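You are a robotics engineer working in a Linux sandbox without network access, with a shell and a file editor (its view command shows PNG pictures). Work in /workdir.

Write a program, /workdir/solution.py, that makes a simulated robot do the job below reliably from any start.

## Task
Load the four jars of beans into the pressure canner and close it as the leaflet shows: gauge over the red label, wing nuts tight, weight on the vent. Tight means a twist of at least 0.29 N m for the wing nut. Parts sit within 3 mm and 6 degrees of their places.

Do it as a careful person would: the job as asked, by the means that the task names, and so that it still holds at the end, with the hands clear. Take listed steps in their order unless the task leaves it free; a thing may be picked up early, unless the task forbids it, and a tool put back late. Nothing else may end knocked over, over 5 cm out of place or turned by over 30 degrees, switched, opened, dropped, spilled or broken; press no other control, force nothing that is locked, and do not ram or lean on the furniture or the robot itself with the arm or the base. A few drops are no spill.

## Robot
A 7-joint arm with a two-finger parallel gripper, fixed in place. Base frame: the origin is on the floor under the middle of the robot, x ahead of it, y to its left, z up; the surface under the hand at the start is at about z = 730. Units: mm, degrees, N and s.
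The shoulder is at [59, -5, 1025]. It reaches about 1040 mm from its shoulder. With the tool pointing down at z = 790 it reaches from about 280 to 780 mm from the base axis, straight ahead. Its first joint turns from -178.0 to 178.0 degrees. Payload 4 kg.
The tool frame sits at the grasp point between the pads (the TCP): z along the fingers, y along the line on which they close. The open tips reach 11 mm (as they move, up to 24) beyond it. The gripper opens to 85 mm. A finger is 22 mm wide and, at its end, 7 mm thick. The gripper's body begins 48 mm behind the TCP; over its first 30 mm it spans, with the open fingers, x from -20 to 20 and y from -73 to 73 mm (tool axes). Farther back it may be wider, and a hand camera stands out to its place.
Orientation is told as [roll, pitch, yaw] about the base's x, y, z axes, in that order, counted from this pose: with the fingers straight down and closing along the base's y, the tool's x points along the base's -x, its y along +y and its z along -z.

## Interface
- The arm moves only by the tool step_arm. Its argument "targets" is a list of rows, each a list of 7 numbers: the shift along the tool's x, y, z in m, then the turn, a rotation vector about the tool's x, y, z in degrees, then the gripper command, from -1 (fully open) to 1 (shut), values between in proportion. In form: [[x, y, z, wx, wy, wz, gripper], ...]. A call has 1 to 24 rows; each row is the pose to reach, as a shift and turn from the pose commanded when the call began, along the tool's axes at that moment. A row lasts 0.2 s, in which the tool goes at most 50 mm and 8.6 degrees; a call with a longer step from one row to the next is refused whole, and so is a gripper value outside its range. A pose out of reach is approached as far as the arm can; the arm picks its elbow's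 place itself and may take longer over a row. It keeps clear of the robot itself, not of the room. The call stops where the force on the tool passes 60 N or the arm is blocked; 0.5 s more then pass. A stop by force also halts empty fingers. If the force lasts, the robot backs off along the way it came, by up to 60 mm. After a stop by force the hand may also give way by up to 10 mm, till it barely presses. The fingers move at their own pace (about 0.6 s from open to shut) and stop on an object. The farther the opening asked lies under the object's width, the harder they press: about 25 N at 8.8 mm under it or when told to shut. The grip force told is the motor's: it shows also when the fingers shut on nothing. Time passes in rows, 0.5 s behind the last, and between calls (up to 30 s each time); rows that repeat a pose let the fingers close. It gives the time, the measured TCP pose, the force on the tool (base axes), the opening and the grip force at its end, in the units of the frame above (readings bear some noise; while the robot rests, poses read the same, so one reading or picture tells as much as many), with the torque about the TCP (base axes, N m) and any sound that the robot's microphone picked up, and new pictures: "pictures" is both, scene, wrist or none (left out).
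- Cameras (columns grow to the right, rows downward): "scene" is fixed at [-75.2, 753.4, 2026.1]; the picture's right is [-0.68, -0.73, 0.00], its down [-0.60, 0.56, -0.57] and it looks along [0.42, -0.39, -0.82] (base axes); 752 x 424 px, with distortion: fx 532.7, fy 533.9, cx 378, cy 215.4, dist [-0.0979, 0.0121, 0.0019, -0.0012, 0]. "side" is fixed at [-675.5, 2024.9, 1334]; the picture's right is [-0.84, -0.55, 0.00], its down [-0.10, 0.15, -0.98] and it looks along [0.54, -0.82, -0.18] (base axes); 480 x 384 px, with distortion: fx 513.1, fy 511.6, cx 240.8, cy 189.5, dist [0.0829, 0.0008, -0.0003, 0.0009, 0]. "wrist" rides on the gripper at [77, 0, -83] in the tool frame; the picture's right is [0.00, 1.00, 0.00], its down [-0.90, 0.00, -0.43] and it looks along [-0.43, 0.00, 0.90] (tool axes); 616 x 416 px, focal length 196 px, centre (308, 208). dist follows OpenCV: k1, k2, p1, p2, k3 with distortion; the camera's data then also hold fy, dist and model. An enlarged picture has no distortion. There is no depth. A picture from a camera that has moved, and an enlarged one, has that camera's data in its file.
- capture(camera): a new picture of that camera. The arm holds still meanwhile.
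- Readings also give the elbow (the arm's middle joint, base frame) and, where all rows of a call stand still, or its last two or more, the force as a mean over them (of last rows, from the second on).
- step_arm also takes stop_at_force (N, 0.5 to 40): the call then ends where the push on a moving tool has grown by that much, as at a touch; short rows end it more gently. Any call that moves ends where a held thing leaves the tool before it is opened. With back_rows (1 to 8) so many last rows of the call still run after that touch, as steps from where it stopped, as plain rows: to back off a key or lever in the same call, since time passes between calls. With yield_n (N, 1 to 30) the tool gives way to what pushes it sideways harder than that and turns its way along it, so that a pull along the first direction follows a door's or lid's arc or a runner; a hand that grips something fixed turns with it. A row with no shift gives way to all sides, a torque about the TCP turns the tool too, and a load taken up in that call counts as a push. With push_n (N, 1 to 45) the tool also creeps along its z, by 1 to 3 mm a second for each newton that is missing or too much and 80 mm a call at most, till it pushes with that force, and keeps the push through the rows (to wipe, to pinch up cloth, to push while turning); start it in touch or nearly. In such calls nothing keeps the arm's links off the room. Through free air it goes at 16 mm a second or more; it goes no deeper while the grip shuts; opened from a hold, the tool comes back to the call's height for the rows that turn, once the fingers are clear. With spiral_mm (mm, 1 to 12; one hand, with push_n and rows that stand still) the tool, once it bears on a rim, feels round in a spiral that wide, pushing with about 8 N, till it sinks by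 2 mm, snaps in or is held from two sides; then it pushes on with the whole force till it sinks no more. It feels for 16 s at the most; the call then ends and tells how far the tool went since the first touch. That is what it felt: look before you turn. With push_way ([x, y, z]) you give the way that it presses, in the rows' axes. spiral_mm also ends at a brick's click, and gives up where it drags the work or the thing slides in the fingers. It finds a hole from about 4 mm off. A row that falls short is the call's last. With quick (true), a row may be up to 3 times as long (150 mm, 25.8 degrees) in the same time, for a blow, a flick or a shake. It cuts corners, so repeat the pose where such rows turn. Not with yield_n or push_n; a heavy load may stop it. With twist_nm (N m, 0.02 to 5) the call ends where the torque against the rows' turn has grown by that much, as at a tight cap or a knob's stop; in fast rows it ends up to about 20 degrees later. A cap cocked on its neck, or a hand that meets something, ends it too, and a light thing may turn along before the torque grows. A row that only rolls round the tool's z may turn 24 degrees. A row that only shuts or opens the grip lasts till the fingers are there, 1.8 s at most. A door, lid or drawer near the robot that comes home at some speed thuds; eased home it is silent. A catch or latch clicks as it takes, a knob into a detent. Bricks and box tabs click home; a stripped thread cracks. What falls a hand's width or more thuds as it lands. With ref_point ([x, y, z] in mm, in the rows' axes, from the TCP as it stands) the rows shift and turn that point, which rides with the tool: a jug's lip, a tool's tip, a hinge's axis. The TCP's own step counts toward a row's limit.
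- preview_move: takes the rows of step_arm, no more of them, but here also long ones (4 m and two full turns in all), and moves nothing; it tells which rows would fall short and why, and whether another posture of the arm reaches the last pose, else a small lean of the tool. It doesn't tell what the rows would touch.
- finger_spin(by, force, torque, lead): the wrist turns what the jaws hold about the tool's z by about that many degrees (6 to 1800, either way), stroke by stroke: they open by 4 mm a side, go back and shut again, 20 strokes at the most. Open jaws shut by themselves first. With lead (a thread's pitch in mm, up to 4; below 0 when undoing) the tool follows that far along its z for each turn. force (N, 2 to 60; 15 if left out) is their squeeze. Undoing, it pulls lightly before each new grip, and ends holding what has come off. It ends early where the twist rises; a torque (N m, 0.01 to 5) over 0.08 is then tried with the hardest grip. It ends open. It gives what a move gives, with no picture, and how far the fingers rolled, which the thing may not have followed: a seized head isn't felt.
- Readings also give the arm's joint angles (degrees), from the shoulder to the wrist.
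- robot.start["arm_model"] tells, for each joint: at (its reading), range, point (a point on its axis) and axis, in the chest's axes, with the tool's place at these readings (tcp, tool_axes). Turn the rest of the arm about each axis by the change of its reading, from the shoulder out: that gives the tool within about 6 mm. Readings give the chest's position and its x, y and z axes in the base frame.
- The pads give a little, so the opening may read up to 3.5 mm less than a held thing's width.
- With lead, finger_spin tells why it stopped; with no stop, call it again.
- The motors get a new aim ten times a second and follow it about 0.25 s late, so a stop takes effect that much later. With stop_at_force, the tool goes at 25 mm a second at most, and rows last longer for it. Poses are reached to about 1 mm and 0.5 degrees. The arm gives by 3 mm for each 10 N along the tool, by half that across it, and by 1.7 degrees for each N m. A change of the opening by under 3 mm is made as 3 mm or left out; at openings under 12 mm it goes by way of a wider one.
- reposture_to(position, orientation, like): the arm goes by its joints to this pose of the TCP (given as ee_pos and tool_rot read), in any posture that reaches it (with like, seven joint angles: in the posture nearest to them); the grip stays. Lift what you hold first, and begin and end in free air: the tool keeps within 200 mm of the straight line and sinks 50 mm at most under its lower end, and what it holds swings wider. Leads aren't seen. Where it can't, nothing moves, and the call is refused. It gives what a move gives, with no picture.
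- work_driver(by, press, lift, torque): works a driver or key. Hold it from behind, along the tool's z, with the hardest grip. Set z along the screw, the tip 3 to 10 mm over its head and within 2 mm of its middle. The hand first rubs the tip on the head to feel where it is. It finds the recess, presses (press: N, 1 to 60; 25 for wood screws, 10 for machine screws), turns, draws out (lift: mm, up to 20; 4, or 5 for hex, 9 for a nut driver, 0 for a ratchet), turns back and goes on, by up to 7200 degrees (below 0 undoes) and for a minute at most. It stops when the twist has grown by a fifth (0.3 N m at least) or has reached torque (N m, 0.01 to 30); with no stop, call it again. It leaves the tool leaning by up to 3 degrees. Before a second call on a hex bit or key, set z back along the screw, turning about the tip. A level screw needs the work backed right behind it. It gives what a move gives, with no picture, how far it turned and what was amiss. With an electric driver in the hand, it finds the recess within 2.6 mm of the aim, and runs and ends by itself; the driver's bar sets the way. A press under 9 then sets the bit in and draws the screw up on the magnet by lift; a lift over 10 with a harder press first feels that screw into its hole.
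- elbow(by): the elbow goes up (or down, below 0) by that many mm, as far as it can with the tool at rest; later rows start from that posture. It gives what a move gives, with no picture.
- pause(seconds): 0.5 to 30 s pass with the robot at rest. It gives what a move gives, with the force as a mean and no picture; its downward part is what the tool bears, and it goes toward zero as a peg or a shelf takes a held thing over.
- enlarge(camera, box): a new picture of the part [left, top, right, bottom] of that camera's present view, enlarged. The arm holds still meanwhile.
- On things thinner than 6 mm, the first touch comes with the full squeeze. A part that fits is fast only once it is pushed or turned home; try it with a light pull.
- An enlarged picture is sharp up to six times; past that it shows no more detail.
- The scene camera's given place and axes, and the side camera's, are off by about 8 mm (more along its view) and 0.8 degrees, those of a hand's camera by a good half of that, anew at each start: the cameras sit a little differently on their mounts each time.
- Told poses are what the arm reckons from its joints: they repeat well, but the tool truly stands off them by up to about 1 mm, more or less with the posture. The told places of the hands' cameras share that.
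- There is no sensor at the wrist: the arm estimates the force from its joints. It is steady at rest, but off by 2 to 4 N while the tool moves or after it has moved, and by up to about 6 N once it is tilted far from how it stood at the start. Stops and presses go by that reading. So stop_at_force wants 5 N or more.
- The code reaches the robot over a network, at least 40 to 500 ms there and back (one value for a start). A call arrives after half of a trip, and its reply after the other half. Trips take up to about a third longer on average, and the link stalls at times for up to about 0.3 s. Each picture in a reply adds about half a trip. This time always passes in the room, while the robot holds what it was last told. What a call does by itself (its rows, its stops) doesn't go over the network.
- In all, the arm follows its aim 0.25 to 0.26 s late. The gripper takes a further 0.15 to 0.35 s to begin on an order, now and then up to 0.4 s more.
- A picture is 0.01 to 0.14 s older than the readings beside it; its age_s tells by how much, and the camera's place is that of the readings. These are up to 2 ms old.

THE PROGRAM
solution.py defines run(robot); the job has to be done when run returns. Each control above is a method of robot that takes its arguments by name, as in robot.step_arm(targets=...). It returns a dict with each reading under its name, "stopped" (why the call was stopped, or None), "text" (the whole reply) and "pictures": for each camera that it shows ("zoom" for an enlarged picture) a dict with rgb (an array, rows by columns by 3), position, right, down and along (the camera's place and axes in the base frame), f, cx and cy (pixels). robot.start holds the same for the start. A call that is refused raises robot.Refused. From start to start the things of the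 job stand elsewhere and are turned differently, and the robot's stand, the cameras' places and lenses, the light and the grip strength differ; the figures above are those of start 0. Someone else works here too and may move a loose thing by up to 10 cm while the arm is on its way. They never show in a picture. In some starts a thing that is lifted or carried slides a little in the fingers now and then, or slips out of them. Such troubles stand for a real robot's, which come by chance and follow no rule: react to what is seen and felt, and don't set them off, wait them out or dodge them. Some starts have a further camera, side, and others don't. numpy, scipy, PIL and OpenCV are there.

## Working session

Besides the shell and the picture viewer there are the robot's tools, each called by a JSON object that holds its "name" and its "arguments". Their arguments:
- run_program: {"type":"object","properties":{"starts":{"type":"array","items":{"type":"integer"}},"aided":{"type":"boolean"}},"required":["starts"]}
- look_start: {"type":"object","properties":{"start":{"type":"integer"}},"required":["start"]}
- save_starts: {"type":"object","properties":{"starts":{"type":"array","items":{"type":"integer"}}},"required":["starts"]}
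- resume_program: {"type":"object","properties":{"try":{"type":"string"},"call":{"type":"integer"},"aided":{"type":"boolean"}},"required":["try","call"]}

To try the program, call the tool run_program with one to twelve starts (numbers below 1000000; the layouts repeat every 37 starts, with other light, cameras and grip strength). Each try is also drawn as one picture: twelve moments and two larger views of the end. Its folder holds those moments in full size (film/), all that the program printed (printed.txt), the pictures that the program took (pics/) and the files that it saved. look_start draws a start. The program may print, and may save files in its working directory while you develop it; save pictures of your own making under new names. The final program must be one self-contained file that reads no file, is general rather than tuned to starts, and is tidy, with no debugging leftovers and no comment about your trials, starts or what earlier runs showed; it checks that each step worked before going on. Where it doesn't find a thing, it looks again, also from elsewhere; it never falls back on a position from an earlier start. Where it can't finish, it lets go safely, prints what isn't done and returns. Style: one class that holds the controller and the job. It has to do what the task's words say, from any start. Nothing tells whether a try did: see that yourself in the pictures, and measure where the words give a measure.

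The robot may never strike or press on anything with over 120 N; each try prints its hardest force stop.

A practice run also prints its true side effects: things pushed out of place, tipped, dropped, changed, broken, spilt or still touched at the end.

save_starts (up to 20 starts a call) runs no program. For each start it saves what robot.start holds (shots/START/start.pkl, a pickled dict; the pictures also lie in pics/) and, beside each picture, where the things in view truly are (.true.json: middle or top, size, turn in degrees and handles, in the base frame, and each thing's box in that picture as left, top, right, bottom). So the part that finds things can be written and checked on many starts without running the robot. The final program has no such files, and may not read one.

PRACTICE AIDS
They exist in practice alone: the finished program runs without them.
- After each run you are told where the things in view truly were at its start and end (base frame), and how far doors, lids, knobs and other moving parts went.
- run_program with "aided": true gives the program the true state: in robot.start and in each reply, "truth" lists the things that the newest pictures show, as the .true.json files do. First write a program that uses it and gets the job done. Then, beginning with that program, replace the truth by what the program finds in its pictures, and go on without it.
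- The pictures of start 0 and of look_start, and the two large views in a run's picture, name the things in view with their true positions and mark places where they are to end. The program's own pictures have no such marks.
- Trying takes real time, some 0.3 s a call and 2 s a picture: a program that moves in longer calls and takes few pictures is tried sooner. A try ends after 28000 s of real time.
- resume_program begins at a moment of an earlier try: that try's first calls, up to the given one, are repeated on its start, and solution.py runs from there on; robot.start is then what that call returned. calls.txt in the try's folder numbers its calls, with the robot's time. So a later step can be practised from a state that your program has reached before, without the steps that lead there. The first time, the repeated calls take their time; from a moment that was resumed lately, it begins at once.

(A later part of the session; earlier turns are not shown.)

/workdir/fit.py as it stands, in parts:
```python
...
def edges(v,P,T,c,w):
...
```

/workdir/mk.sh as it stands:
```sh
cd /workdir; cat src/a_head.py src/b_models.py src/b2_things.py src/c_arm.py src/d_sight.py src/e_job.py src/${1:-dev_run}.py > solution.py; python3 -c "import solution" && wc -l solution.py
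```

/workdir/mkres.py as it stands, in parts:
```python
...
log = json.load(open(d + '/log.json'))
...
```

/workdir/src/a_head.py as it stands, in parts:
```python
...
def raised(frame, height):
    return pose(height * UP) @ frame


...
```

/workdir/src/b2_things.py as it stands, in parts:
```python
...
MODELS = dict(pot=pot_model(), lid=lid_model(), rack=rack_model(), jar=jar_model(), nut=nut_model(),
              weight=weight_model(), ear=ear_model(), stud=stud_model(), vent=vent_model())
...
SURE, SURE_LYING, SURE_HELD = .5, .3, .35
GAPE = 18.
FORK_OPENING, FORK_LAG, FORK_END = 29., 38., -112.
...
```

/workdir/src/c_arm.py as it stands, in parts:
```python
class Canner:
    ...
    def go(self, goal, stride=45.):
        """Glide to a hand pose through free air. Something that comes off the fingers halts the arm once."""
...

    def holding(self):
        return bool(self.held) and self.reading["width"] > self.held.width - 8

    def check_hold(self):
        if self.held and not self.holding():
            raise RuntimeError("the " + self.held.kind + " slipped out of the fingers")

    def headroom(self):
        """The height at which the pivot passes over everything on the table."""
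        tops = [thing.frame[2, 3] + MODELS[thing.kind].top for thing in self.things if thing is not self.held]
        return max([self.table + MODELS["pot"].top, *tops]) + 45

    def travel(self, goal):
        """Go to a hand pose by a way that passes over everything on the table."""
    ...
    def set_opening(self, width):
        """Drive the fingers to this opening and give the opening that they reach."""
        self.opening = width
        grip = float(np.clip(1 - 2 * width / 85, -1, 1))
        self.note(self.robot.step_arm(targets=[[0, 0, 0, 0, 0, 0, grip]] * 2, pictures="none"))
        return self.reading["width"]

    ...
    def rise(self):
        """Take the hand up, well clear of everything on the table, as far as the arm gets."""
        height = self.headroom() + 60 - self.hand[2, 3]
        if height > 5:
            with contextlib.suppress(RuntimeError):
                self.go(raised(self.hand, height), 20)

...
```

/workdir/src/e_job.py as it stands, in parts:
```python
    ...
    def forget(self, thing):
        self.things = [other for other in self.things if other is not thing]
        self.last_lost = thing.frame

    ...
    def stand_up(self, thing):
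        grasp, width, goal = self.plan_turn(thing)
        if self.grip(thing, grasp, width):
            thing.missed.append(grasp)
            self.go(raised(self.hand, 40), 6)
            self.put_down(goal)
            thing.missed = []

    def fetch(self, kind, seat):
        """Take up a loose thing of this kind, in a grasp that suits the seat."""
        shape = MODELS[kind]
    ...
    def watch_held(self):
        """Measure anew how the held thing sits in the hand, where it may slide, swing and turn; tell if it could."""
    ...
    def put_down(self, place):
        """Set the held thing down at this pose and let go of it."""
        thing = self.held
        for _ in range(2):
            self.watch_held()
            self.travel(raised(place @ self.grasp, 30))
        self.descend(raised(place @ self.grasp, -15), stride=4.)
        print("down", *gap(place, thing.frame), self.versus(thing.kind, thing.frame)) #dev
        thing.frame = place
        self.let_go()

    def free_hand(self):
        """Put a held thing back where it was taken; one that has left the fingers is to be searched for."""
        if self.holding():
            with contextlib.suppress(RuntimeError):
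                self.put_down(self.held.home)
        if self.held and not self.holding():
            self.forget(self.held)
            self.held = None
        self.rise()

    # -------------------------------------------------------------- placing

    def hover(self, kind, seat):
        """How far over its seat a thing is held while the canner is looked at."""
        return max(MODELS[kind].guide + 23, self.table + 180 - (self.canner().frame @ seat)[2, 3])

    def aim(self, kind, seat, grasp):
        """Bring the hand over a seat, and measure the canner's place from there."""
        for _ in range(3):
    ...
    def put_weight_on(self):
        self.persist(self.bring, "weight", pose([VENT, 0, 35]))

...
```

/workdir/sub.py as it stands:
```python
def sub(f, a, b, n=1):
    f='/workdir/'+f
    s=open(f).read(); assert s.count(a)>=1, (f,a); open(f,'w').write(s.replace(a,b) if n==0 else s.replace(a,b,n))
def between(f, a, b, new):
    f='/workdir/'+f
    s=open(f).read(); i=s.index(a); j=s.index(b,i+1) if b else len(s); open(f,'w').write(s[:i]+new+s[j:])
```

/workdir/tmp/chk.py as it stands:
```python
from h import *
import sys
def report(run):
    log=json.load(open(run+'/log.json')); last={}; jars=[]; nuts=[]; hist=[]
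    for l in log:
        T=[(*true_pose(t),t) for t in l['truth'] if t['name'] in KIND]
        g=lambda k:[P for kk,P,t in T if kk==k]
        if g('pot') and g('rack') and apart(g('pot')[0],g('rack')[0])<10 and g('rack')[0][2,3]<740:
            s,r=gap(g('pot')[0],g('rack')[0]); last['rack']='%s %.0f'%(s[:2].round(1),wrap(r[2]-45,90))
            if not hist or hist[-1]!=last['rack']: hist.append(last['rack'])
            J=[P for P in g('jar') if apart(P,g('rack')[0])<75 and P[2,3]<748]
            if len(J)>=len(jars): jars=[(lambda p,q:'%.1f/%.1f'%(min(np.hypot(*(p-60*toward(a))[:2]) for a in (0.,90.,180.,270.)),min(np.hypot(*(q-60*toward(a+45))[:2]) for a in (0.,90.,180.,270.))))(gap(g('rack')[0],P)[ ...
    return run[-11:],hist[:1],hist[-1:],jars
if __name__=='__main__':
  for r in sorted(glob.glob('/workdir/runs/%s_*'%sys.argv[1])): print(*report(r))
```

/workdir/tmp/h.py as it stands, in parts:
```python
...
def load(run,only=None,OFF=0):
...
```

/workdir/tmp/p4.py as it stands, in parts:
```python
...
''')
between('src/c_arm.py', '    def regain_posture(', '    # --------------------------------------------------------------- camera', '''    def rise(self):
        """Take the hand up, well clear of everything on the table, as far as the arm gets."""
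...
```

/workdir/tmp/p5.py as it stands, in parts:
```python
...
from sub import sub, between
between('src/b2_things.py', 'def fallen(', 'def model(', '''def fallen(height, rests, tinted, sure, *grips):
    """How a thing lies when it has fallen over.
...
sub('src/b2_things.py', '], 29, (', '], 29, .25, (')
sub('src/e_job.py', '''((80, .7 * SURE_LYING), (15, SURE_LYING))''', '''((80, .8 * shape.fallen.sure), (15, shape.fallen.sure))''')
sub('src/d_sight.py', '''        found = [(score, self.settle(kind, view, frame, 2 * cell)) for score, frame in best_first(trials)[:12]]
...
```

{"name": "run_program", "arguments": {"starts": [59,74,75,76,77,78,79,80], "aided": true}}

```text
start 59: the program ran to its end; ended at 1787 s after 792 calls; force stops 0; side effects: none; picture: runs/052_start59/film.png
truly, at the start (base frame, mm): canner pot middle [492.0, 386.0, 813.0], turned -45.0 degrees; jar rack middle [324.0, 600.0, 792.0], turned -42.0 degrees; bean jar middle [148.0, 650.0, 782.0], turned -48.0 degrees; bean jar middle [147.0, 529.0, 782.0], turned -35.0 degrees; bean jar middle [237.0, 441.0, 782.0], turned -40.0 degrees; bean jar middle [390.0, 232.0, 782.0], turned 106.0 degrees; canner lid middle [858.0, 261.0, 768.0], turned -17.0 degrees; vent weight middle [731.0, -9.0, 750.0], turned 32.0 degrees; wing nut middle [531.0, 35.0, 742.0], turned 142.0 degrees; wing nut middle [473.0, 149.0, 742.0], turned -110.0 degrees; wing nut middle [639.0, 113.0, 742.0], turned -162.0 degrees
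truly, at the end (base frame, mm): canner pot middle [492.0, 386.0, 813.0], turned -45.0 degrees; jar rack middle [479.0, 374.0, 798.0], turned -45.0 degrees; bean jar middle [539.0, 373.0, 796.0], turned -122.0 degrees; bean jar middle [419.0, 373.0, 796.0], turned 4.0 degrees; bean jar middle [479.0, 433.0, 796.0], turned -18.0 degrees; bean jar middle [479.0, 314.0, 796.0], turned 1.0 degrees; canner lid middle [492.0, 386.0, 906.0], turned -46.0 degrees; vent weight middle [524.0, 416.0, 923.0], turned 96.0 degrees; wing nut middle [351.0, 408.0, 895.0], turned -138.0 degrees; wing nut middle [513.0, 245.0, 895.0], turned 9.0 degrees; wing nut middle [574.0, 467.0, 895.0], turned -158.0 degrees
DONE 1786.6

start 74: the program ran to its end; ended at 1629 s after 719 calls; force stops 0; side effects: none; picture: runs/052_start74/film.png
truly, at the start (base frame, mm): canner pot middle [577.0, 65.0, 813.0], turned -90.0 degrees; jar rack middle [585.0, 339.0, 792.0], turned -86.0 degrees; bean jar middle [437.0, 503.0, 782.0], turned 96.0 degrees; bean jar middle [399.0, 99.0, 782.0], turned -88.0 degrees; bean jar middle [388.0, 329.0, 782.0], turned 128.0 degrees; bean jar middle [388.0, 215.0, 782.0], turned 66.0 degrees; canner lid middle [616.0, -240.0, 768.0], turned -101.0 degrees; vent weight middle [375.0, -274.0, 750.0], turned -52.0 degrees; wing nut middle [414.0, -49.0, 742.0], turned 86.0 degrees; wing nut middle [353.0, -100.0, 742.0], turned -166.0 degrees; wing nut middle [421.0, -160.0, 742.0], turned 42.0 degrees
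truly, at the end (base frame, mm): canner pot middle [576.0, 64.0, 813.0], turned -91.0 degrees; jar rack middle [559.0, 65.0, 798.0], turned -90.0 degrees; bean jar middle [600.0, 22.0, 796.0], turned 15.0 degrees; bean jar middle [516.0, 23.0, 796.0], turned 179.0 degrees; bean jar middle [601.0, 106.0, 796.0], turned 141.0 degrees; bean jar middle [517.0, 108.0, 796.0], turned -16.0 degrees; canner lid middle [576.0, 64.0, 906.0], turned -91.0 degrees; vent weight middle [620.0, 64.0, 923.0], turned -13.0 degrees; wing nut middle [491.0, -50.0, 895.0], turned 173.0 degrees; wing nut middle [691.0, 63.0, 895.0], turned 165.0 degrees; wing nut middle [493.0, 180.0, 895.0], turned -7.0 degrees
DONE 1628.9

start 75: the program ran to its end; ended at 1698 s after 723 calls; force stops 0; side effects: none; picture: runs/052_start75/film.png
truly, at the start (base frame, mm): canner pot middle [505.0, 535.0, 813.0], turned -45.0 degrees; jar rack middle [297.0, 764.0, 792.0], turned -66.0 degrees; bean jar middle [145.0, 615.0, 782.0], turned 44.0 degrees; bean jar middle [240.0, 536.0, 782.0], turned -84.0 degrees; bean jar middle [413.0, 357.0, 782.0], turned 55.0 degrees; bean jar middle [327.0, 428.0, 782.0], turned -140.0 degrees; canner lid middle [738.0, 349.0, 768.0], turned -46.0 degrees; vent weight middle [660.0, 126.0, 750.0], turned -31.0 degrees; wing nut middle [478.0, 263.0, 742.0], turned -59.0 degrees; wing nut middle [560.0, 283.0, 742.0], turned -6.0 degrees; wing nut middle [613.0, 227.0, 742.0], turned 0.0 degrees
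truly, at the end (base frame, mm): canner pot middle [505.0, 535.0, 813.0], turned -45.0 degrees; jar rack middle [493.0, 523.0, 798.0], turned -44.0 degrees; bean jar middle [552.0, 523.0, 796.0], turned -30.0 degrees; bean jar middle [433.0, 522.0, 796.0], turned -154.0 degrees; bean jar middle [493.0, 464.0, 796.0], turned -74.0 degrees; bean jar middle [492.0, 582.0, 796.0], turned -107.0 degrees; canner lid middle [503.0, 535.0, 906.0], turned -44.0 degrees; vent weight middle [535.0, 566.0, 923.0], turned -12.0 degrees; wing nut middle [586.0, 617.0, 895.0], turned -174.0 degrees; wing nut middle [527.0, 394.0, 895.0], turned 28.0 degrees; wing nut middle [364.0, 556.0, 895.0], turned 42.0 degrees; leaflet middle [485.0, 947.0, 863.0], turned -40.0 degrees
DONE 1698.2

start 76: the program ran to its end; ended at 1553 s after 733 calls; force stops 0; side effects: none; picture: runs/052_start76/film.png
truly, at the start (base frame, mm): canner pot middle [558.0, 357.0, 813.0], turned -48.0 degrees; jar rack middle [368.0, 591.0, 792.0], turned -30.0 degrees; bean jar middle [100.0, 538.0, 782.0], turned -3.0 degrees; bean jar middle [425.0, 217.0, 782.0], turned -94.0 degrees; bean jar middle [245.0, 369.0, 782.0], turned -31.0 degrees; bean jar middle [306.0, 307.0, 782.0], turned -40.0 degrees; canner lid middle [867.0, 202.0, 768.0], turned 149.0 degrees; vent weight middle [746.0, -4.0, 750.0], turned 123.0 degrees; wing nut middle [629.0, 117.0, 742.0], turned -26.0 degrees; wing nut middle [653.0, -17.0, 742.0], turned 131.0 degrees; wing nut middle [602.0, 21.0, 742.0], turned 50.0 degrees
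truly, at the end (base frame, mm): canner pot middle [557.0, 357.0, 813.0], turned -48.0 degrees; jar rack middle [544.0, 345.0, 798.0], turned -48.0 degrees; bean jar middle [604.0, 342.0, 796.0], turned -85.0 degrees; bean jar middle [547.0, 405.0, 796.0], turned -44.0 degrees; bean jar middle [542.0, 285.0, 796.0], turned 3.0 degrees; bean jar middle [483.0, 348.0, 796.0], turned -102.0 degrees; canner lid middle [558.0, 357.0, 906.0], turned -48.0 degrees; vent weight middle [591.0, 386.0, 923.0], turned 163.0 degrees; wing nut middle [643.0, 434.0, 895.0], turned 29.0 degrees; wing nut middle [418.0, 386.0, 895.0], turned -160.0 degrees; wing nut middle [572.0, 215.0, 895.0], turned 16.0 degrees
DONE 1553.3

start 77: the program ran to its end; ended at 1583 s after 759 calls; force stops 0; side effects: none; picture: runs/052_start77/film.png
truly, at the start (base frame, mm): canner pot middle [468.0, 372.0, 813.0], turned -40.0 degrees; jar rack middle [283.0, 565.0, 792.0], turned -47.0 degrees; bean jar middle [87.0, 601.0, 782.0], turned -165.0 degrees; bean jar middle [56.0, 470.0, 782.0], turned 99.0 degrees; bean jar middle [159.0, 382.0, 782.0], turned -28.0 degrees; bean jar middle [251.0, 318.0, 782.0], turned -20.0 degrees; canner lid middle [747.0, 153.0, 768.0], turned -91.0 degrees; vent weight middle [612.0, -63.0, 750.0], turned 36.0 degrees; wing nut middle [309.0, 269.0, 742.0], turned -161.0 degrees; wing nut middle [415.0, 124.0, 742.0], turned 3.0 degrees; wing nut middle [544.0, 38.0, 742.0], turned 156.0 degrees
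truly, at the end (base frame, mm): canner pot middle [468.0, 372.0, 813.0], turned -41.0 degrees; jar rack middle [457.0, 359.0, 798.0], turned -41.0 degrees; bean jar middle [398.0, 353.0, 796.0], turned 118.0 degrees; bean jar middle [452.0, 419.0, 796.0], turned 104.0 degrees; bean jar middle [516.0, 363.0, 796.0], turned -102.0 degrees; bean jar middle [462.0, 298.0, 796.0], turned 13.0 degrees; canner lid middle [468.0, 371.0, 906.0], turned -41.0 degrees; vent weight middle [498.0, 406.0, 923.0], turned 83.0 degrees; wing nut middle [501.0, 233.0, 895.0], turned 107.0 degrees; wing nut middle [543.0, 459.0, 895.0], turned 37.0 degrees; wing nut middle [326.0, 383.0, 895.0], turned -148.0 degrees
DONE 1583.3

start 78: the program ran to its end; ended at 1521 s after 742 calls; force stops 0; side effects: none; picture: runs/052_start78/film.png
truly, at the start (base frame, mm): canner pot middle [421.0, 457.0, 813.0], turned -45.0 degrees; jar rack middle [219.0, 693.0, 792.0], turned 148.0 degrees; bean jar middle [-10.0, 656.0, 782.0], turned -120.0 degrees; bean jar middle [93.0, 570.0, 782.0], turned -19.0 degrees; bean jar middle [160.0, 508.0, 782.0], turned -28.0 degrees; bean jar middle [247.0, 392.0, 782.0], turned -19.0 degrees; canner lid middle [774.0, 320.0, 768.0], turned -101.0 degrees; vent weight middle [557.0, 210.0, 750.0], turned -40.0 degrees; wing nut middle [309.0, 287.0, 742.0], turned -44.0 degrees; wing nut middle [487.0, 284.0, 742.0], turned 40.0 degrees; wing nut middle [443.0, 217.0, 742.0], turned 34.0 degrees
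truly, at the end (base frame, mm): canner pot middle [421.0, 457.0, 813.0], turned -45.0 degrees; jar rack middle [409.0, 444.0, 798.0], turned 135.0 degrees; bean jar middle [469.0, 444.0, 796.0], turned 146.0 degrees; bean jar middle [348.0, 445.0, 796.0], turned -106.0 degrees; bean jar middle [409.0, 504.0, 796.0], turned -15.0 degrees; bean jar middle [409.0, 384.0, 796.0], turned -119.0 degrees; canner lid middle [421.0, 456.0, 906.0], turned -45.0 degrees; vent weight middle [453.0, 487.0, 923.0], turned -31.0 degrees; wing nut middle [280.0, 479.0, 895.0], turned -108.0 degrees; wing nut middle [442.0, 315.0, 895.0], turned 118.0 degrees; wing nut middle [503.0, 538.0, 895.0], turned 29.0 degrees; leaflet middle [443.0, 844.0, 863.0], turned -37.0 degrees
DONE 1521.2

start 79: the program ran to its end; ended at 1584 s after 708 calls; force stops 0; side effects: none; picture: runs/052_start79/film.png
truly, at the start (base frame, mm): canner pot middle [510.0, 472.0, 813.0], turned -49.0 degrees; jar rack middle [252.0, 714.0, 792.0], turned -124.0 degrees; bean jar middle [38.0, 639.0, 782.0], turned 30.0 degrees; bean jar middle [144.0, 553.0, 782.0], turned -46.0 degrees; bean jar middle [238.0, 487.0, 782.0], turned -41.0 degrees; bean jar middle [289.0, 417.0, 782.0], turned 25.0 degrees; canner lid middle [752.0, 272.0, 768.0], turned -130.0 degrees; vent weight middle [693.0, 21.0, 750.0], turned -142.0 degrees; wing nut middle [545.0, 195.0, 742.0], turned 104.0 degrees; wing nut middle [360.0, 346.0, 742.0], turned -11.0 degrees; wing nut middle [537.0, 106.0, 742.0], turned 119.0 degrees
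truly, at the end (base frame, mm): canner pot middle [510.0, 472.0, 813.0], turned -50.0 degrees; jar rack middle [496.0, 461.0, 798.0], turned -139.0 degrees; bean jar middle [491.0, 401.0, 796.0], turned 13.0 degrees; bean jar middle [436.0, 465.0, 796.0], turned -126.0 degrees; bean jar middle [556.0, 457.0, 796.0], turned -109.0 degrees; bean jar middle [500.0, 520.0, 796.0], turned 53.0 degrees; canner lid middle [510.0, 472.0, 906.0], turned -50.0 degrees; vent weight middle [544.0, 500.0, 923.0], turned -107.0 degrees; wing nut middle [371.0, 505.0, 895.0], turned 37.0 degrees; wing nut middle [520.0, 330.0, 895.0], turned 20.0 degrees; wing nut middle [597.0, 547.0, 895.0], turned -157.0 degrees
DONE 1584.3

start 80: the program ran to its end; ended at 1924 s after 810 calls; force stops 0; side effects: none; picture: runs/052_start80/film.png
truly, at the start (base frame, mm): canner pot middle [519.0, 399.0, 813.0], turned -42.0 degrees; jar rack middle [298.0, 568.0, 792.0], turned -48.0 degrees; bean jar middle [152.0, 672.0, 782.0], turned -92.0 degrees; bean jar middle [181.0, 461.0, 782.0], turned -63.0 degrees; bean jar middle [397.0, 226.0, 782.0], turned -157.0 degrees; bean jar middle [247.0, 388.0, 782.0], turned -14.0 degrees; canner lid middle [880.0, 262.0, 768.0], turned 12.0 degrees; vent weight middle [658.0, -92.0, 750.0], turned -32.0 degrees; wing nut middle [464.0, 143.0, 742.0], turned -99.0 degrees; wing nut middle [712.0, 79.0, 742.0], turned 118.0 degrees; wing nut middle [611.0, 206.0, 742.0], turned -174.0 degrees
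truly, at the end (base frame, mm): canner pot middle [519.0, 399.0, 813.0], turned -42.0 degrees; jar rack middle [508.0, 386.0, 798.0], turned -42.0 degrees; bean jar middle [448.0, 383.0, 796.0], turned -112.0 degrees; bean jar middle [567.0, 388.0, 796.0], turned -134.0 degrees; bean jar middle [511.0, 326.0, 796.0], turned -70.0 degrees; bean jar middle [504.0, 445.0, 796.0], turned 14.0 degrees; canner lid middle [519.0, 398.0, 906.0], turned -43.0 degrees; vent weight middle [549.0, 432.0, 923.0], turned 35.0 degrees; wing nut middle [597.0, 484.0, 895.0], turned -152.0 degrees; wing nut middle [377.0, 414.0, 895.0], turned -152.0 degrees; wing nut middle [547.0, 259.0, 895.0], turned -164.0 degrees
DONE 1923.7
```

```bash
cd /workdir; grep -H -E "MISHAP|MISSED|LOST|TURN|FOUND|STOP|SOUND|not seen|false stop|fork stopped|NUT|RECONFIRM|DRAW" runs/052_*/dev.txt | cut -c1-200 | sed 's/runs.052_//;s/.dev.txt//' | head -70; cd tmp; python3 chk.py 052
```

```text
start59: 106   STOP 175.5 stopped in row 5: the held thing left the tool; the commanded pose is now the measured one
start59: 106   SOUND 175.5 heard: thud
start59: 106 MISHAP the jar slipped out of the fingers [ 144.7  528.4 1017. ] stopped in row 5: the held thing left the tool; the commanded pose is now the measured one
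start59: 111 FOUND jar [121.1 508.8 757.9] -67.94820793621528 [ 33.8 -83.4   0. ] true[2.1 0.8 0.1] tilt 91/90
start59: 207 TURN jar 45.6 57.2 True [ 59.4 483.8 763.3] 22.051792063784717 [  9.4 -23.2   0. ] [265.8 513.5 795.8] 140.0 [-41.8 -49.8   0. ]
start59: 285 DRAW [-139.8    6.9    0. ] 827.3963310662341
start59: 287 DRAWN 699.0254673562774 [1.6, -0.4, -1.5] None
start59: 465   STOP 943.6 stopped in row 1: the held thing left the tool; the commanded pose is now the measured one
start59: 468   STOP 947.5 stopped in row 1: the held thing left the tool; the commanded pose is now the measured one
start59: 470   STOP 950.0 stopped in row 5: the held thing left the tool; the commanded pose is now the measured one
start59: 609   STOP 1331.3 stopped in row 1: the held thing left the tool; the commanded pose is now the measured one
start59: 613   STOP 1336.8 stopped in row 5: the held thing left the tool; the commanded pose is now the measured one
start59: 757   STOP 1729.9 stopped in row 5: the held thing left the tool; the commanded pose is now the measured one
start74: 677   STOP 1561.4 stopped in row 1: the held thing left the tool; the commanded pose is now the measured one
start74: 683   STOP 1568.4 stopped in row 5: the held thing left the tool; the commanded pose is now the measured one
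start75: 219 DRAW [-30.    1.7   0. ] 745.3027544425879
start75: 220 DRAWN 719.5415050299059 [1.0, -1.1, 0.2] None
start75: 403   STOP 878.2 stopped in row 1: the held thing left the tool; the commanded pose is now the measured one
start75: 405   STOP 881.1 stopped in row 5: the held thing left the tool; the commanded pose is now the measured one
start75: 547   STOP 1261.9 stopped in row 5: the held thing left the tool; the commanded pose is now the measured one
start75: 688   STOP 1640.5 stopped in row 1: the held thing left the tool; the commanded pose is now the measured one
start75: 691   STOP 1644.2 stopped in row 5: the held thing left the tool; the commanded pose is now the measured one
start76: 230 DRAW [-125.7  -33.1    0. ] 842.5116735568981
start76: 231 DRAWN 714.160947899589 [0.8, 1.0, 2.9] None
start76: 417   STOP 800.1 stopped in row 5: the held thing left the tool; the commanded pose is now the measured one
start76: 558   STOP 1153.6 stopped in row 1: the held thing left the tool; the commanded pose is now the measured one
start76: 560   STOP 1156.0 stopped in row 5: the held thing left the tool; the commanded pose is now the measured one
start77: 415   STOP 771.0 stopped in row 4: the held thing left the tool; the commanded pose is now the measured one
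start77: 555   STOP 1118.4 stopped in row 4: the held thing left the tool; the commanded pose is now the measured one
start77: 575   STOP 1155.6 stopped in row 6: the held thing left the tool; the commanded pose is now the measured one
start77: 575   SOUND 1155.6 heard: thud
start77: 575 MISHAP the nut slipped out of the fingers [307.1 268.2 948.8] stopped in row 6: the held thing left the tool; the commanded pose is now the measured one
start77: 724   STOP 1531.5 stopped in row 4: the held thing left the tool; the commanded pose is now the measured one
start78: 228 DRAW [-72.6 -33.7   0. ] 768.5530857723566
start78: 229 DRAWN 688.2875817828711 [-0.1, 0.1, -2.6] None
start78: 412   STOP 766.2 stopped in row 5: the held thing left the tool; the commanded pose is now the measured one
start78: 703   STOP 1472.0 stopped in row 1: the held thing left the tool; the commanded pose is now the measured one
start78: 707   STOP 1475.9 stopped in row 5: the held thing left the tool; the commanded pose is now the measured one
start79: 391   STOP 796.5 stopped in row 3: the held thing left the tool; the commanded pose is now the measured one
start79: 675   STOP 1529.1 stopped in row 5: the held thing left the tool; the commanded pose is now the measured one
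start80: 248 DRAW [-124.7  -36.8    0. ] 859.4237978405978
start80: 249 DRAWN 728.1865240876232 [-1.6, -0.5, 0.6] None
start80: 273   STOP 534.4 stopped in row 8: the held thing left the tool; the commanded pose is now the measured one
start80: 273 MISHAP the lid slipped out of the fingers [760.7 206.6 923.1] stopped in row 8: the held thing left the tool; the commanded pose is now the measured one
start80: 458   STOP 1016.9 stopped in row 3: the held thing left the tool; the commanded pose is now the measured one
start80: 460   STOP 1019.7 stopped in row 5: the held thing left the tool; the commanded pose is now the measured one
start80: 605   STOP 1414.2 stopped in row 5: the held thing left the tool; the commanded pose is now the measured one
start80: 746   STOP 1811.3 stopped in row 1: the held thing left the tool; the commanded pose is now the measured one
start80: 749   STOP 1814.8 stopped in row 1: the held thing left the tool; the commanded pose is now the measured one
start80: 753   STOP 1820.4 stopped in row 1: the held thing left the tool; the commanded pose is now the measured one
start80: 754   STOP 1821.7 stopped in row 1: the held thing left the tool; the commanded pose is now the measured one
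start80: 755   STOP 1823.2 stopped in row 1: the held thing left the tool; the commanded pose is now the measured one
start80: 756   STOP 1824.5 stopped in row 1: the held thing left the tool; the commanded pose is now the measured one
start80: 758   STOP 1827.2 stopped in row 5: the held thing left the tool; the commanded pose is now the measured one
start80: 774 MISHAP the weight slipped out of the fingers [658.7 -92.4 801.2] None
start80: 776   SOUND 1863.5 heard: thud
052_start59 ['[-0.7  0.7] 0'] ['[-0.7  0.7] 0'] ['1.0/1.4', '1.0/1.4', '1.0/1.4', '0.0/1.0']
052_start74 ['[-1.  0.] 0'] ['[-0.   0.7] 1'] ['1.5/1.1', '0.7/0.4', '1.5/1.2', '0.7/0.6']
052_start75 ['[ 0. -0.] 1'] ['[ 0. -0.] 1'] ['1.4/1.0', '0.0/1.0', '1.4/1.0', '1.0/1.4']
052_start76 ['[-0.7 -0.2] 0'] ['[-0.7 -0.2] 0'] ['0.2/0.6', '0.2/0.7', '1.1/1.0', '1.1/1.6']
052_start77 ['[-0.   0.1] -1'] ['[-0.  -0.2] 0'] ['2.0/2.2', '0.8/0.7', '0.9/0.8', '1.4/1.6']
052_start78 ['[ 0.7 -0.7] 0'] ['[-0.7 -0.7] 0'] ['0.0/1.0', '1.4/1.0', '0.0/1.0', '0.0/1.0']
052_start79 ['[-0.   0.2] 0'] ['[-0.8  0.6] 1'] ['0.8/0.8', '0.2/1.8', '0.2/1.4', '0.9/2.4']
052_start80 ['[-0.  -0.5] 0'] ['[-0.  -0.5] 0'] ['0.2/0.4', '1.5/1.6', '0.2/0.5', '1.3/1.4']
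```

```bash
cd /workdir; awk '$1>=735 && $1<=790' runs/052_start80/dev.txt | cut -c1-220; sed -n 744,760p runs/052_start80/calls.txt; awk '$1>=268 && $1<=310' runs/052_start80/dev.txt | cut -c1-200
```

```text
 741 stroke 0 0.71 [-0.1 -0.1 -0.2] [0.  0.  1.2] 14.8 0.2 true[-0.6  1.2  0.2] tilt 0/0
 746   STOP 1811.3 stopped in row 1: the held thing left the tool; the commanded pose is now the measured one
 749   STOP 1814.8 stopped in row 1: the held thing left the tool; the commanded pose is now the measured one
 753   STOP 1820.4 stopped in row 1: the held thing left the tool; the commanded pose is now the measured one
 754   STOP 1821.7 stopped in row 1: the held thing left the tool; the commanded pose is now the measured one
 755   STOP 1823.2 stopped in row 1: the held thing left the tool; the commanded pose is now the measured one
 756   STOP 1824.5 stopped in row 1: the held thing left the tool; the commanded pose is now the measured one
 757 tight [-0.  -0.1  0.2 -0.1  0.1  0.5 -0.1  0.5  0.5  0.1  0.3  1.2] 0.07 [0.8, -0.3, 1.6]
 758   STOP 1827.2 stopped in row 5: the held thing left the tool; the commanded pose is now the measured one
 760 plan weight 0.2 0 [0. 0. 0.] [658.8 -92.8 730.1] [44.1, 39.4, 30.4, 73.2, -19.6, 72.5, -21.3]
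 771   measure weight 0.73 [-0.4 -0.2  0. ] [0. 0. 0.] true[ 0.1  0.6 -0.1] tilt 0/0
 773   hold weight 0.73 [0.1 0.7 0. ] [0. 0. 0.] true[-0.   0.8 -0.1] tilt 0/0
 774 MISHAP the weight slipped out of the fingers [658.7 -92.4 801.2] None
 776   SOUND 1863.5 heard: thud
 779 plan weight 0.2 -15 [0. 0. 0.] [658.7 -93.2 730.1] [13.3, 20.9, 34.1, 77.8, -16.3, 64.9, 12.3]
 788   measure weight 0.78 [-0.5  0.1  0. ] [ 0.  0. -0.] true[-0.1  1.2 -0.1] tilt 0/0
 790   hold weight 0.73 [0.  0.1 0. ] [ 0.  0. -0.] true[-0.1  1.  -0.1] tilt 0/0
744 1805.2 s step_arm
745 1810.2 s step_arm
746 1811.3 s step_arm
747 1812.3 s step_arm
748 1813.4 s step_arm
749 1814.8 s step_arm
750 1815.9 s step_arm
751 1817.6 s step_arm
752 1819.4 s step_arm
753 1820.4 s step_arm
754 1821.7 s step_arm
755 1823.2 s step_arm
756 1824.5 s step_arm
757 1825.6 s step_arm
758 1827.2 s step_arm
759 1828.3 s step_arm
760 1830.2 s step_arm
 268   measure lid 0.72 [-0.3 -0.3  0. ] [0. 0. 0.] true[-1.4  2.4  1.3] tilt 0/0
 270   hold lid 0.73 [0.8 0.6 1.1] [-0. -0. -0.] true[-0.7  1.8  0.2] tilt 0/0
 272 held lid 0.93 was 0.88 0 [0. 0. 0.] [ 0.1 -0.1  0. ] true[-1.1  2.3  0.5] tilt 0/0
 273   STOP 534.4 stopped in row 8: the held thing left the tool; the commanded pose is now the measured one
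 273 MISHAP the lid slipped out of the fingers [760.7 206.6 923.1] stopped in row 8: the held thing left the tool; the commanded pose is now the measured one
 281 plan lid 4.7 -90 [-12.   0.   0.] [759.3 205.3 730.1] [14.1, 30.4, -4.0, 60.3, 2.4, 68.7, -1.4]
 297   measure lid 0.78 [-0.1  0.1  0. ] [0. 0. 0.] true[-0.8  1.6 -0.1] tilt 0/0
 299   hold lid 0.76 [-0.3  0.  -0.4] [0.  0.  0.1] true[-0.8  1.9  0.3] tilt 0/0
 301 held lid 0.95 was 0.63 0 [ 0. -0. -0.] [ 0.3 -0.   0.1] true[-0.9  1.7  1.2] tilt 0/0
 306 canner [0.1 0.2 0. ] -0.4
```

```bash
cd /workdir; sed -n 772,778p runs/052_start80/calls.txt; cat > solution.py <<'E'
def run(robot):
    print(robot.start['text'])
    r = robot.capture(camera='wrist')
    print([t for t in r.get('truth', []) if 'weight' in t['name']])
    robot.enlarge(camera='wrist', box=[208, 230, 408, 365])
E
grep -H -B1 -A2 "slipped out" runs/0[3-5]*/dev.txt | grep -E "MISHAP" | cut -c1-170
```

```text
772 1852.7 s step_arm
773 1853.1 s enlarge
774 1856.5 s step_arm
775 1861.6 s step_arm
776 1863.5 s step_arm
777 1865.4 s step_arm
778 1865.8 s capture
runs/033_start10/dev.txt:  87 MISHAP the jar slipped out of the fingers [ 210.7  545.8 1037.6] stopped in row 6: the held thing left the tool; the commanded pose is now t
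runs/033_start10/dev.txt- 180 MISHAP not found: jar [ 587.4 -369.3 1091.7] None
runs/033_start10/dev.txt- 274 MISHAP not found: jar [ 588.3 -370.1 1089.8] None
runs/034_start15/dev.txt: 265 MISHAP the nut slipped out of the fingers [ 476.5  220.2 1016. ] stopped in row 8: the held thing left the tool; the commanded pose is now t
runs/034_start16/dev.txt: 713 MISHAP the weight slipped out of the fingers [ 498.6  281.2 1020.4] stopped in row 11: the held thing left the tool; the commanded pose is n
runs/034_start16/dev.txt- 761 MISHAP not found: weight [ 587.2 -369.8 1092. ] None
runs/034_start16/dev.txt- 811 MISHAP not found: weight [ 589.5 -369.9 1091. ] None
runs/034_start19/dev.txt: 617 MISHAP the nut slipped out of the fingers [471.7 285.7 791.4] stopped in row 9: the held thing left the tool; the commanded pose is now the 
runs/042_start10/dev.txt: 203 MISHAP the jar slipped out of the fingers [408.7 357.9 984.8] stopped in row 4: the held thing left the tool; the commanded pose is now the 
runs/042_start16/dev.txt: 270 MISHAP the nut slipped out of the fingers [ 539.5  120.7 1016.4] stopped in row 4: the held thing left the tool; the commanded pose is now t
runs/042_start16/dev.txt: 429 MISHAP the nut slipped out of the fingers [318.1 290.1 792.9] stopped in row 10: the held thing left the tool; the commanded pose is now the
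runs/042_start37/dev.txt: 862 MISHAP the weight slipped out of the fingers [ 375.3 -272.1 1024.4] stopped in row 8: the held thing left the tool; the commanded pose is no
runs/042_start37/dev.txt: 884 MISHAP the weight slipped out of the fingers [ 543.3 -104.  1021.3] stopped in row 5: the held thing left the tool; the commanded pose is no
runs/042_start37/dev.txt: 935 MISHAP the weight slipped out of the fingers [698.7   0.3 901.6] stopped in row 5: the held thing left the tool; the commanded pose is now t
runs/043_start37/dev.txt: 183 MISHAP the jar slipped out of the fingers [435.4 504.5 983.9] stopped in row 4: the held thing left the tool; the commanded pose is now the 
runs/043_start37/dev.txt: 240 MISHAP the jar slipped out of the fingers [ 514.5  527.3 1035.5] stopped in row 9: the held thing left the tool; the commanded pose is now t
runs/043_start37/dev.txt: 839 MISHAP the weight slipped out of the fingers [ 533.5  -89.9 1020. ] stopped in row 9: the held thing left the tool; the commanded pose is no
runs/043_start39/dev.txt: 576 MISHAP the nut slipped out of the fingers [ 548.6  187.8 1016.2] stopped in row 7: the held thing left the tool; the commanded pose is now t
runs/043_start41/dev.txt: 128 MISHAP the jar slipped out of the fingers [  93.   568.6 1030.2] stopped in row 6: the held thing left the tool; the commanded pose is now t
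runs/043_start42/dev.txt: 690 MISHAP the weight slipped out of the fingers [689.1  20.7 800.8] None
runs/043_start42/dev.txt: 720 MISHAP the weight slipped out of the fingers [661.8 149.2 787.3] stopped in row 8: the held thing left the tool; the commanded pose is now t
runs/047_start51/dev.txt: 139 MISHAP the jar slipped out of the fingers [422.4 300.  865.8] stopped in row 11: the held thing left the tool; the commanded pose is now the
runs/047_start51/dev.txt: 371 MISHAP the lid slipped out of the fingers [ 615.2 -238.5  831.2] stopped in row 10: the held thing left the tool; the commanded pose is now 
runs/048_start51/dev.txt: 352 MISHAP the lid slipped out of the fingers [ 613.2 -239.1 1005.3] stopped in row 14: the held thing left the tool; the commanded pose is now 
runs/048_start56/dev.txt: 305 MISHAP the nut slipped out of the fingers [ 734.6  277.6 1016.5] stopped in row 11: the held thing left the tool; the commanded pose is now 
runs/048_start56/dev.txt: 780 MISHAP the weight slipped out of the fingers [598.2 508.9 960.8] stopped in row 7: the held thing left the tool; the commanded pose is now t
runs/048_start57/dev.txt: 254 MISHAP the lid slipped out of the fingers [716.5 155.9 834.5] stopped in row 11: the held thing left the tool; the commanded pose is now the
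runs/048_start59/dev.txt: 727 MISHAP the weight slipped out of the fingers [728.4 -10.2 952.4] stopped in row 6: the held thing left the tool; the commanded pose is now t
runs/048_start61/dev.txt:  67 MISHAP the rack slipped out of the fingers [ 270.5  685.4 1057.5] stopped in row 6: the held thing left the tool; the commanded pose is now 
runs/048_start62/dev.txt:  63 MISHAP the rack slipped out of the fingers [594.9 555.7 962.4] stopped in row 3: the held thing left the tool; the commanded pose is now the
runs/050_start56/dev.txt:  45 MISHAP the weight slipped out of the fingers [459.  298.7 796. ] None
runs/052_start59/dev.txt: 106 MISHAP the jar slipped out of the fingers [ 144.7  528.4 1017. ] stopped in row 5: the held thing left the tool; the commanded pose is now t
runs/052_start77/dev.txt: 575 MISHAP the nut slipped out of the fingers [307.1 268.2 948.8] stopped in row 6: the held thing left the tool; the commanded pose is now the 
runs/052_start80/dev.txt: 273 MISHAP the lid slipped out of the fingers [760.7 206.6 923.1] stopped in row 8: the held thing left the tool; the commanded pose is now the 
runs/052_start80/dev.txt: 774 MISHAP the weight slipped out of the fingers [658.7 -92.4 801.2] None
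```

{"name": "resume_program", "arguments": {"try": "052_start80", "call": 774, "aided": true}}

```text
start 80: the program ran to its end; ended at 1858 s after 2 calls; force stops 0; side effects: cn weight is still touched; picture: runs/053_start80/film.png
truly, at the start (base frame, mm): canner pot middle [519.0, 399.0, 813.0], turned -42.0 degrees; jar rack middle [298.0, 568.0, 792.0], turned -48.0 degrees; bean jar middle [152.0, 672.0, 782.0], turned -92.0 degrees; bean jar middle [181.0, 461.0, 782.0], turned -63.0 degrees; bean jar middle [397.0, 226.0, 782.0], turned -157.0 degrees; bean jar middle [247.0, 388.0, 782.0], turned -14.0 degrees; canner lid middle [880.0, 262.0, 768.0], turned 12.0 degrees; vent weight middle [658.0, -92.0, 750.0], turned -32.0 degrees; wing nut middle [464.0, 143.0, 742.0], turned -99.0 degrees; wing nut middle [712.0, 79.0, 742.0], turned 118.0 degrees; wing nut middle [611.0, 206.0, 742.0], turned -174.0 degrees
truly, at the end (base frame, mm): canner pot middle [519.0, 399.0, 813.0], turned -42.0 degrees; jar rack middle [508.0, 386.0, 798.0], turned -42.0 degrees; bean jar middle [448.0, 383.0, 796.0], turned -112.0 degrees; bean jar middle [567.0, 388.0, 796.0], turned -134.0 degrees; bean jar middle [511.0, 326.0, 796.0], turned -70.0 degrees; bean jar middle [504.0, 445.0, 796.0], turned 14.0 degrees; canner lid middle [519.0, 398.0, 906.0], turned -43.0 degrees; vent weight middle [657.0, -92.0, 765.0], turned -31.0 degrees; wing nut middle [597.0, 484.0, 895.0], turned -152.0 degrees; wing nut middle [377.0, 414.0, 895.0], turned -152.0 degrees; wing nut middle [547.0, 259.0, 895.0], turned -164.0 degrees; stained sealing ring middle [1080.0, -185.0, 738.0], turned -45.0 degrees
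clock: 1856.5
ee_pos: [658.2, -92.2, 801.5]
tool_rot: [0.3, 0.2, 178.5]
ft_force: [1.5, -1.8, -1.6]
ft_torque: [0.42, 0.13, -0.03]
width: 22.1
finger_force: 42.3
joint angles: [3.5, 54.7, 25.6, 69.4, -23.5, 60.7, 22.4]
elbow: [405.0, 15.1, 1266.0]
joints allow a turn about the tool's z of: [220.0, -200.0]
chest position: [-0.1, 0.1, 1025.0]
chest axes: [[1.0, 0.0, 0.0], [0.0, 1.0, 0.0], [0.0, 0.0, 1.0]]
[{'name': 'vent weight', 'centre': [657.0, -92.0, 766.0], 'size': [32.0, 32.0, 40.0], 'yaw': -31.0, 'tilt': 0, 'foot_top_z': [745.0, 786.0]}]
```

```bash
cd /workdir; grep -n "holding()" src/*.py; python3 - <<'E'
from sub import *
between('src/c_arm.py','    def holding(self):','    def headroom','''    def check_hold(self):
        if self.held and self.reading["width"] < self.held.width - 8:
            raise RuntimeError("the " + self.held.kind + " slipped")

''')
between('src/e_job.py','    def free_hand(self):','    # -------------------------------------------------------------- placing','''    def free_hand(self):
        """Put a held thing back where it was taken, also one that has slipped and hangs by a narrower part.

        One that has left the fingers is to be searched for.
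        """
        for _ in range(3):
            if self.held and self.set_opening(0) < EMPTY:
                print("EMPTY", self.reading["width"]) #dev
                self.forget(self.held)
                self.held = None
            if self.held:
                print("PUT BACK", self.reading["width"]) #dev
                self.held.width = self.reading["width"]
                with contextlib.suppress(RuntimeError):
                    self.put_down(self.held.home)
        self.rise()

''')
sub('src/e_job.py','self.travel(raised(place @ self.grasp, 30))','self.travel(raised(place @ self.grasp, 45))')
sub('src/b2_things.py','GAPE = 18.','GAPE, EMPTY = 18., 2.5')
E
cat > tmp/b2.py <<'E'
def experiment(c):
    w=[t for t in c.things if t.kind=='weight'][0]
    l=[e for e in json.load(open('/workdir/runs/052_start80/log.json'))] if False else None
    w.frame=raised(w.home,40); c.held=w; c.opening=0
    c.grasp=w.first_grasp=np.linalg.inv(w.frame)@c.hand; w.width=31.; w.tipped=False
    w.edges=MODELS['weight'].edges[MODELS['weight'].edges[:,9]==0]
    c.free_hand(); c.put_weight_on(); c.free_hand()
    return True
E
python3 mkres.py 052_start80 774 tmp/b2.py; grep -n "holding" solution.py
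```

```text
src/c_arm.py:132:        if self.held and not self.holding():
src/e_job.py:533:        if self.holding():
src/e_job.py:536:        if self.held and not self.holding():
1760 solution.py
```

{"name": "resume_program", "arguments": {"try": "052_start80", "call": 774, "aided": true}}

```text
start 80: the program ran to its end; ended at 1952 s after 51 calls; force stops 0; side effects: none; picture: runs/054_start80/film.png
truly, at the start (base frame, mm): canner pot middle [519.0, 399.0, 813.0], turned -42.0 degrees; jar rack middle [298.0, 568.0, 792.0], turned -48.0 degrees; bean jar middle [152.0, 672.0, 782.0], turned -92.0 degrees; bean jar middle [181.0, 461.0, 782.0], turned -63.0 degrees; bean jar middle [397.0, 226.0, 782.0], turned -157.0 degrees; bean jar middle [247.0, 388.0, 782.0], turned -14.0 degrees; canner lid middle [880.0, 262.0, 768.0], turned 12.0 degrees; vent weight middle [658.0, -92.0, 750.0], turned -32.0 degrees; wing nut middle [464.0, 143.0, 742.0], turned -99.0 degrees; wing nut middle [712.0, 79.0, 742.0], turned 118.0 degrees; wing nut middle [611.0, 206.0, 742.0], turned -174.0 degrees
truly, at the end (base frame, mm): canner pot middle [519.0, 399.0, 813.0], turned -42.0 degrees; canner lid middle [519.0, 398.0, 906.0], turned -43.0 degrees; vent weight middle [549.0, 431.0, 923.0], turned 29.0 degrees; wing nut middle [597.0, 484.0, 895.0], turned -152.0 degrees; wing nut middle [377.0, 414.0, 895.0], turned -152.0 degrees; wing nut middle [547.0, 259.0, 895.0], turned -164.0 degrees
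DONE 1951.3
```

```bash
cd /workdir; cat runs/054_start80/dev.txt | cut -c1-200; cat > solution.py <<'E'
def run(robot):
    print(robot.start['width'], robot.start['stopped'])
    print(robot.step_arm(targets=[[0,0,0,0,0,0,1.]]*2, pictures='none')['width'])
E
```

```text
   1 PUT BACK 22.1
   2 held weight 0.46 was 0.08 77 [-0.8 -0.4 -7.7] [ 0.4 32.5  0.1] true[ -3.2   1.1 -17.1] tilt 0/32
   6 held weight 0.44 was 0.21 77 [-0.5  0.1 -1. ] [0.5 2.  0. ] true[  6.8   1.1 -15.1] tilt 32/2
   9 down [ 0.4  0.1 19.3] [-0.1 -0.6 -0.2] true[7.9 1.4 9.6] tilt 32/1
  12 posture [16.1, 19.5, 37.2, 96.0, -31.6, 37.1, 34.4]
  13 plan weight 0.2 -15 [0. 0. 0.] [657.9 -92.6 730.1] [-8.9, 18.1, 0.7, 79.2, -0.6, 62.2, 0.9]
  19 plan weight 0.2 -15 [0. 0. 0.] [688.4 -94.1 730.1] [-7.4, 47.3, 2.9, 63.3, -2.1, 69.5, -6.1]
  29   measure weight 0.81 [-0.3 -0.2  0. ] [ 0.  0. -0.] true[-0.2  1.2 -0.1] tilt 0/0
  31   hold weight 0.77 [0.4 0.3 0. ] [ 0.  0. -0.] true[-0.6  0.8 -0.1] tilt 0/0
  33 held weight 0.84 was 0.77 0 [ 0.  -0.   0.2] [ 0.2  0.1 -0. ] true[-0.6  0.8 -0.5] tilt 0/0
  39 held weight 0.77 was 0.77 0 [-0.3  0.  -0.4] [ 0.1 -0.1 -0. ] true[-1.4  0.5 -0.4] tilt 0/0
  42 post 0.63 [-0.4 -0.3  0. ]
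  44 held weight 0.76 was 0.72 0 [-0.1  0.   0. ] [ 0.2 -0.  -0. ] true[-1.   0.6 -0.5] tilt 1/0
  47 held weight 0.81 was 0.81 0 [-0.1  0.1 -0.2] [ 0.3 -0.2  0. ] true[-1.2  1.1 -0.2] tilt 0/0
  47 seat weight 0 [-0.1 -0.4  0. ] [0.  0.  0.1] [0.4, -0.1, 4.0]
  50   measure weight 0.82 [-0.4 -1.   0. ] [ 0.  0. -0.] true[-1.5  1.6 -0.1] tilt 1/0
  50 placed weight [-0.4 -1.   0. ] [ 0.  0. -0.]
DONE
```

{"name": "resume_program", "arguments": {"try": "052_start59", "call": 106}}

```text
start 59: the program ran to its end; ended at 177 s after 1 calls; force stops 0; side effects: none; picture: runs/055_start59/film.png
truly, at the start (base frame, mm): canner pot middle [492.0, 386.0, 813.0], turned -45.0 degrees; jar rack middle [324.0, 600.0, 792.0], turned -42.0 degrees; bean jar middle [148.0, 650.0, 782.0], turned -48.0 degrees; bean jar middle [147.0, 529.0, 782.0], turned -35.0 degrees; bean jar middle [237.0, 441.0, 782.0], turned -40.0 degrees; bean jar middle [390.0, 232.0, 782.0], turned 106.0 degrees; canner lid middle [858.0, 261.0, 768.0], turned -17.0 degrees; vent weight middle [731.0, -9.0, 750.0], turned 32.0 degrees; wing nut middle [531.0, 35.0, 742.0], turned 142.0 degrees; wing nut middle [473.0, 149.0, 742.0], turned -110.0 degrees; wing nut middle [639.0, 113.0, 742.0], turned -162.0 degrees
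truly, at the end (base frame, mm): canner pot middle [492.0, 386.0, 813.0], turned -45.0 degrees; jar rack middle [479.0, 374.0, 798.0], turned -45.0 degrees; bean jar middle [148.0, 650.0, 782.0], turned -48.0 degrees; bean jar middle [75.0, 490.0, 758.0], turned -69.0 degrees; bean jar middle [237.0, 441.0, 782.0], turned -40.0 degrees; bean jar middle [390.0, 232.0, 782.0], turned 106.0 degrees; canner lid middle [858.0, 261.0, 768.0], turned -17.0 degrees; vent weight middle [731.0, -9.0, 750.0], turned 32.0 degrees; wing nut middle [531.0, 35.0, 742.0], turned 142.0 degrees; wing nut middle [473.0, 149.0, 742.0], turned -110.0 degrees; wing nut middle [639.0, 113.0, 742.0], turned -162.0 degrees; yellow plug middle [81.0, 746.0, 736.0], turned -45.0 degrees; yellow lead middle [-26.0, 696.0, 733.0]; yellow plug middle [25.0, 802.0, 736.0], turned -45.0 degrees
0.4 stopped in row 5: the held thing left the tool; the commanded pose is now the measured one
0.0
```

```bash
cd /workdir; python3 - <<'E'
from sub import *
sub('src/e_job.py','''        for _ in range(2):
            self.watch_held()
            self.travel(raised(place @ self.grasp, 45))
''','''        self.travel(raised(place @ self.grasp, 45))
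''')
sub('src/e_job.py','''            self.go(raised(self.hand, 40), 6)
            self.put_down(goal)
''','''            self.go(raised(self.hand, 40), 6)
            self.watch_held()
            self.travel(raised(goal @ self.grasp, 45))
            self.watch_held()
            self.put_down(goal)
''')
E
python3 mkres.py 052_start80 774 tmp/b2.py
```

```text
1761 solution.py
```

{"name": "resume_program", "arguments": {"try": "052_start80", "call": 774, "aided": true}}

```text
start 80: the program ran to its end; ended at 1929 s after 38 calls; force stops 0; side effects: none; picture: runs/056_start80/film.png
truly, at the start (base frame, mm): canner pot middle [519.0, 399.0, 813.0], turned -42.0 degrees; jar rack middle [298.0, 568.0, 792.0], turned -48.0 degrees; bean jar middle [152.0, 672.0, 782.0], turned -92.0 degrees; bean jar middle [181.0, 461.0, 782.0], turned -63.0 degrees; bean jar middle [397.0, 226.0, 782.0], turned -157.0 degrees; bean jar middle [247.0, 388.0, 782.0], turned -14.0 degrees; canner lid middle [880.0, 262.0, 768.0], turned 12.0 degrees; vent weight middle [658.0, -92.0, 750.0], turned -32.0 degrees; wing nut middle [464.0, 143.0, 742.0], turned -99.0 degrees; wing nut middle [712.0, 79.0, 742.0], turned 118.0 degrees; wing nut middle [611.0, 206.0, 742.0], turned -174.0 degrees
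truly, at the end (base frame, mm): canner pot middle [519.0, 399.0, 813.0], turned -42.0 degrees; canner lid middle [519.0, 398.0, 906.0], turned -43.0 degrees; vent weight middle [548.0, 432.0, 923.0], turned 37.0 degrees; wing nut middle [597.0, 484.0, 895.0], turned -152.0 degrees; wing nut middle [377.0, 414.0, 895.0], turned -152.0 degrees; wing nut middle [547.0, 259.0, 895.0], turned -164.0 degrees
DONE 1929.3
```

```bash
cd /workdir; head -6 runs/056_start80/dev.txt | cut -c1-200; rm -rf /tmp/src_bak10; cp -r src /tmp/src_bak10; sh mk.sh
```

```text
   1 PUT BACK 22.1
   4 down [-0.2  0.6 24.8] [ 0.1 -0.   0. ] 
   7 plan weight 0.2 -15 [0. 0. 0.] [657.9 -92.6 730.1] [0.9, 44.9, 29.1, 41.0, -20.1, 97.3, 16.4]
  16   measure weight 0.75 [-0.1 -0.6  0. ] [ 0.  0. -0.] true[-0.1  1.4 -0.1] tilt 0/0
  18   hold weight 0.75 [0.2 0.9 0. ] [ 0.  0. -0.] true[-0.4  0.6 -0.1] tilt 0/0
  20 held weight 0.89 was 0.82 0 [-0.1 -0.1 -0.1] [-0.5  0.1 -0. ] true[-0.4  0.6  0.2] tilt 0/0
1735 solution.py
```

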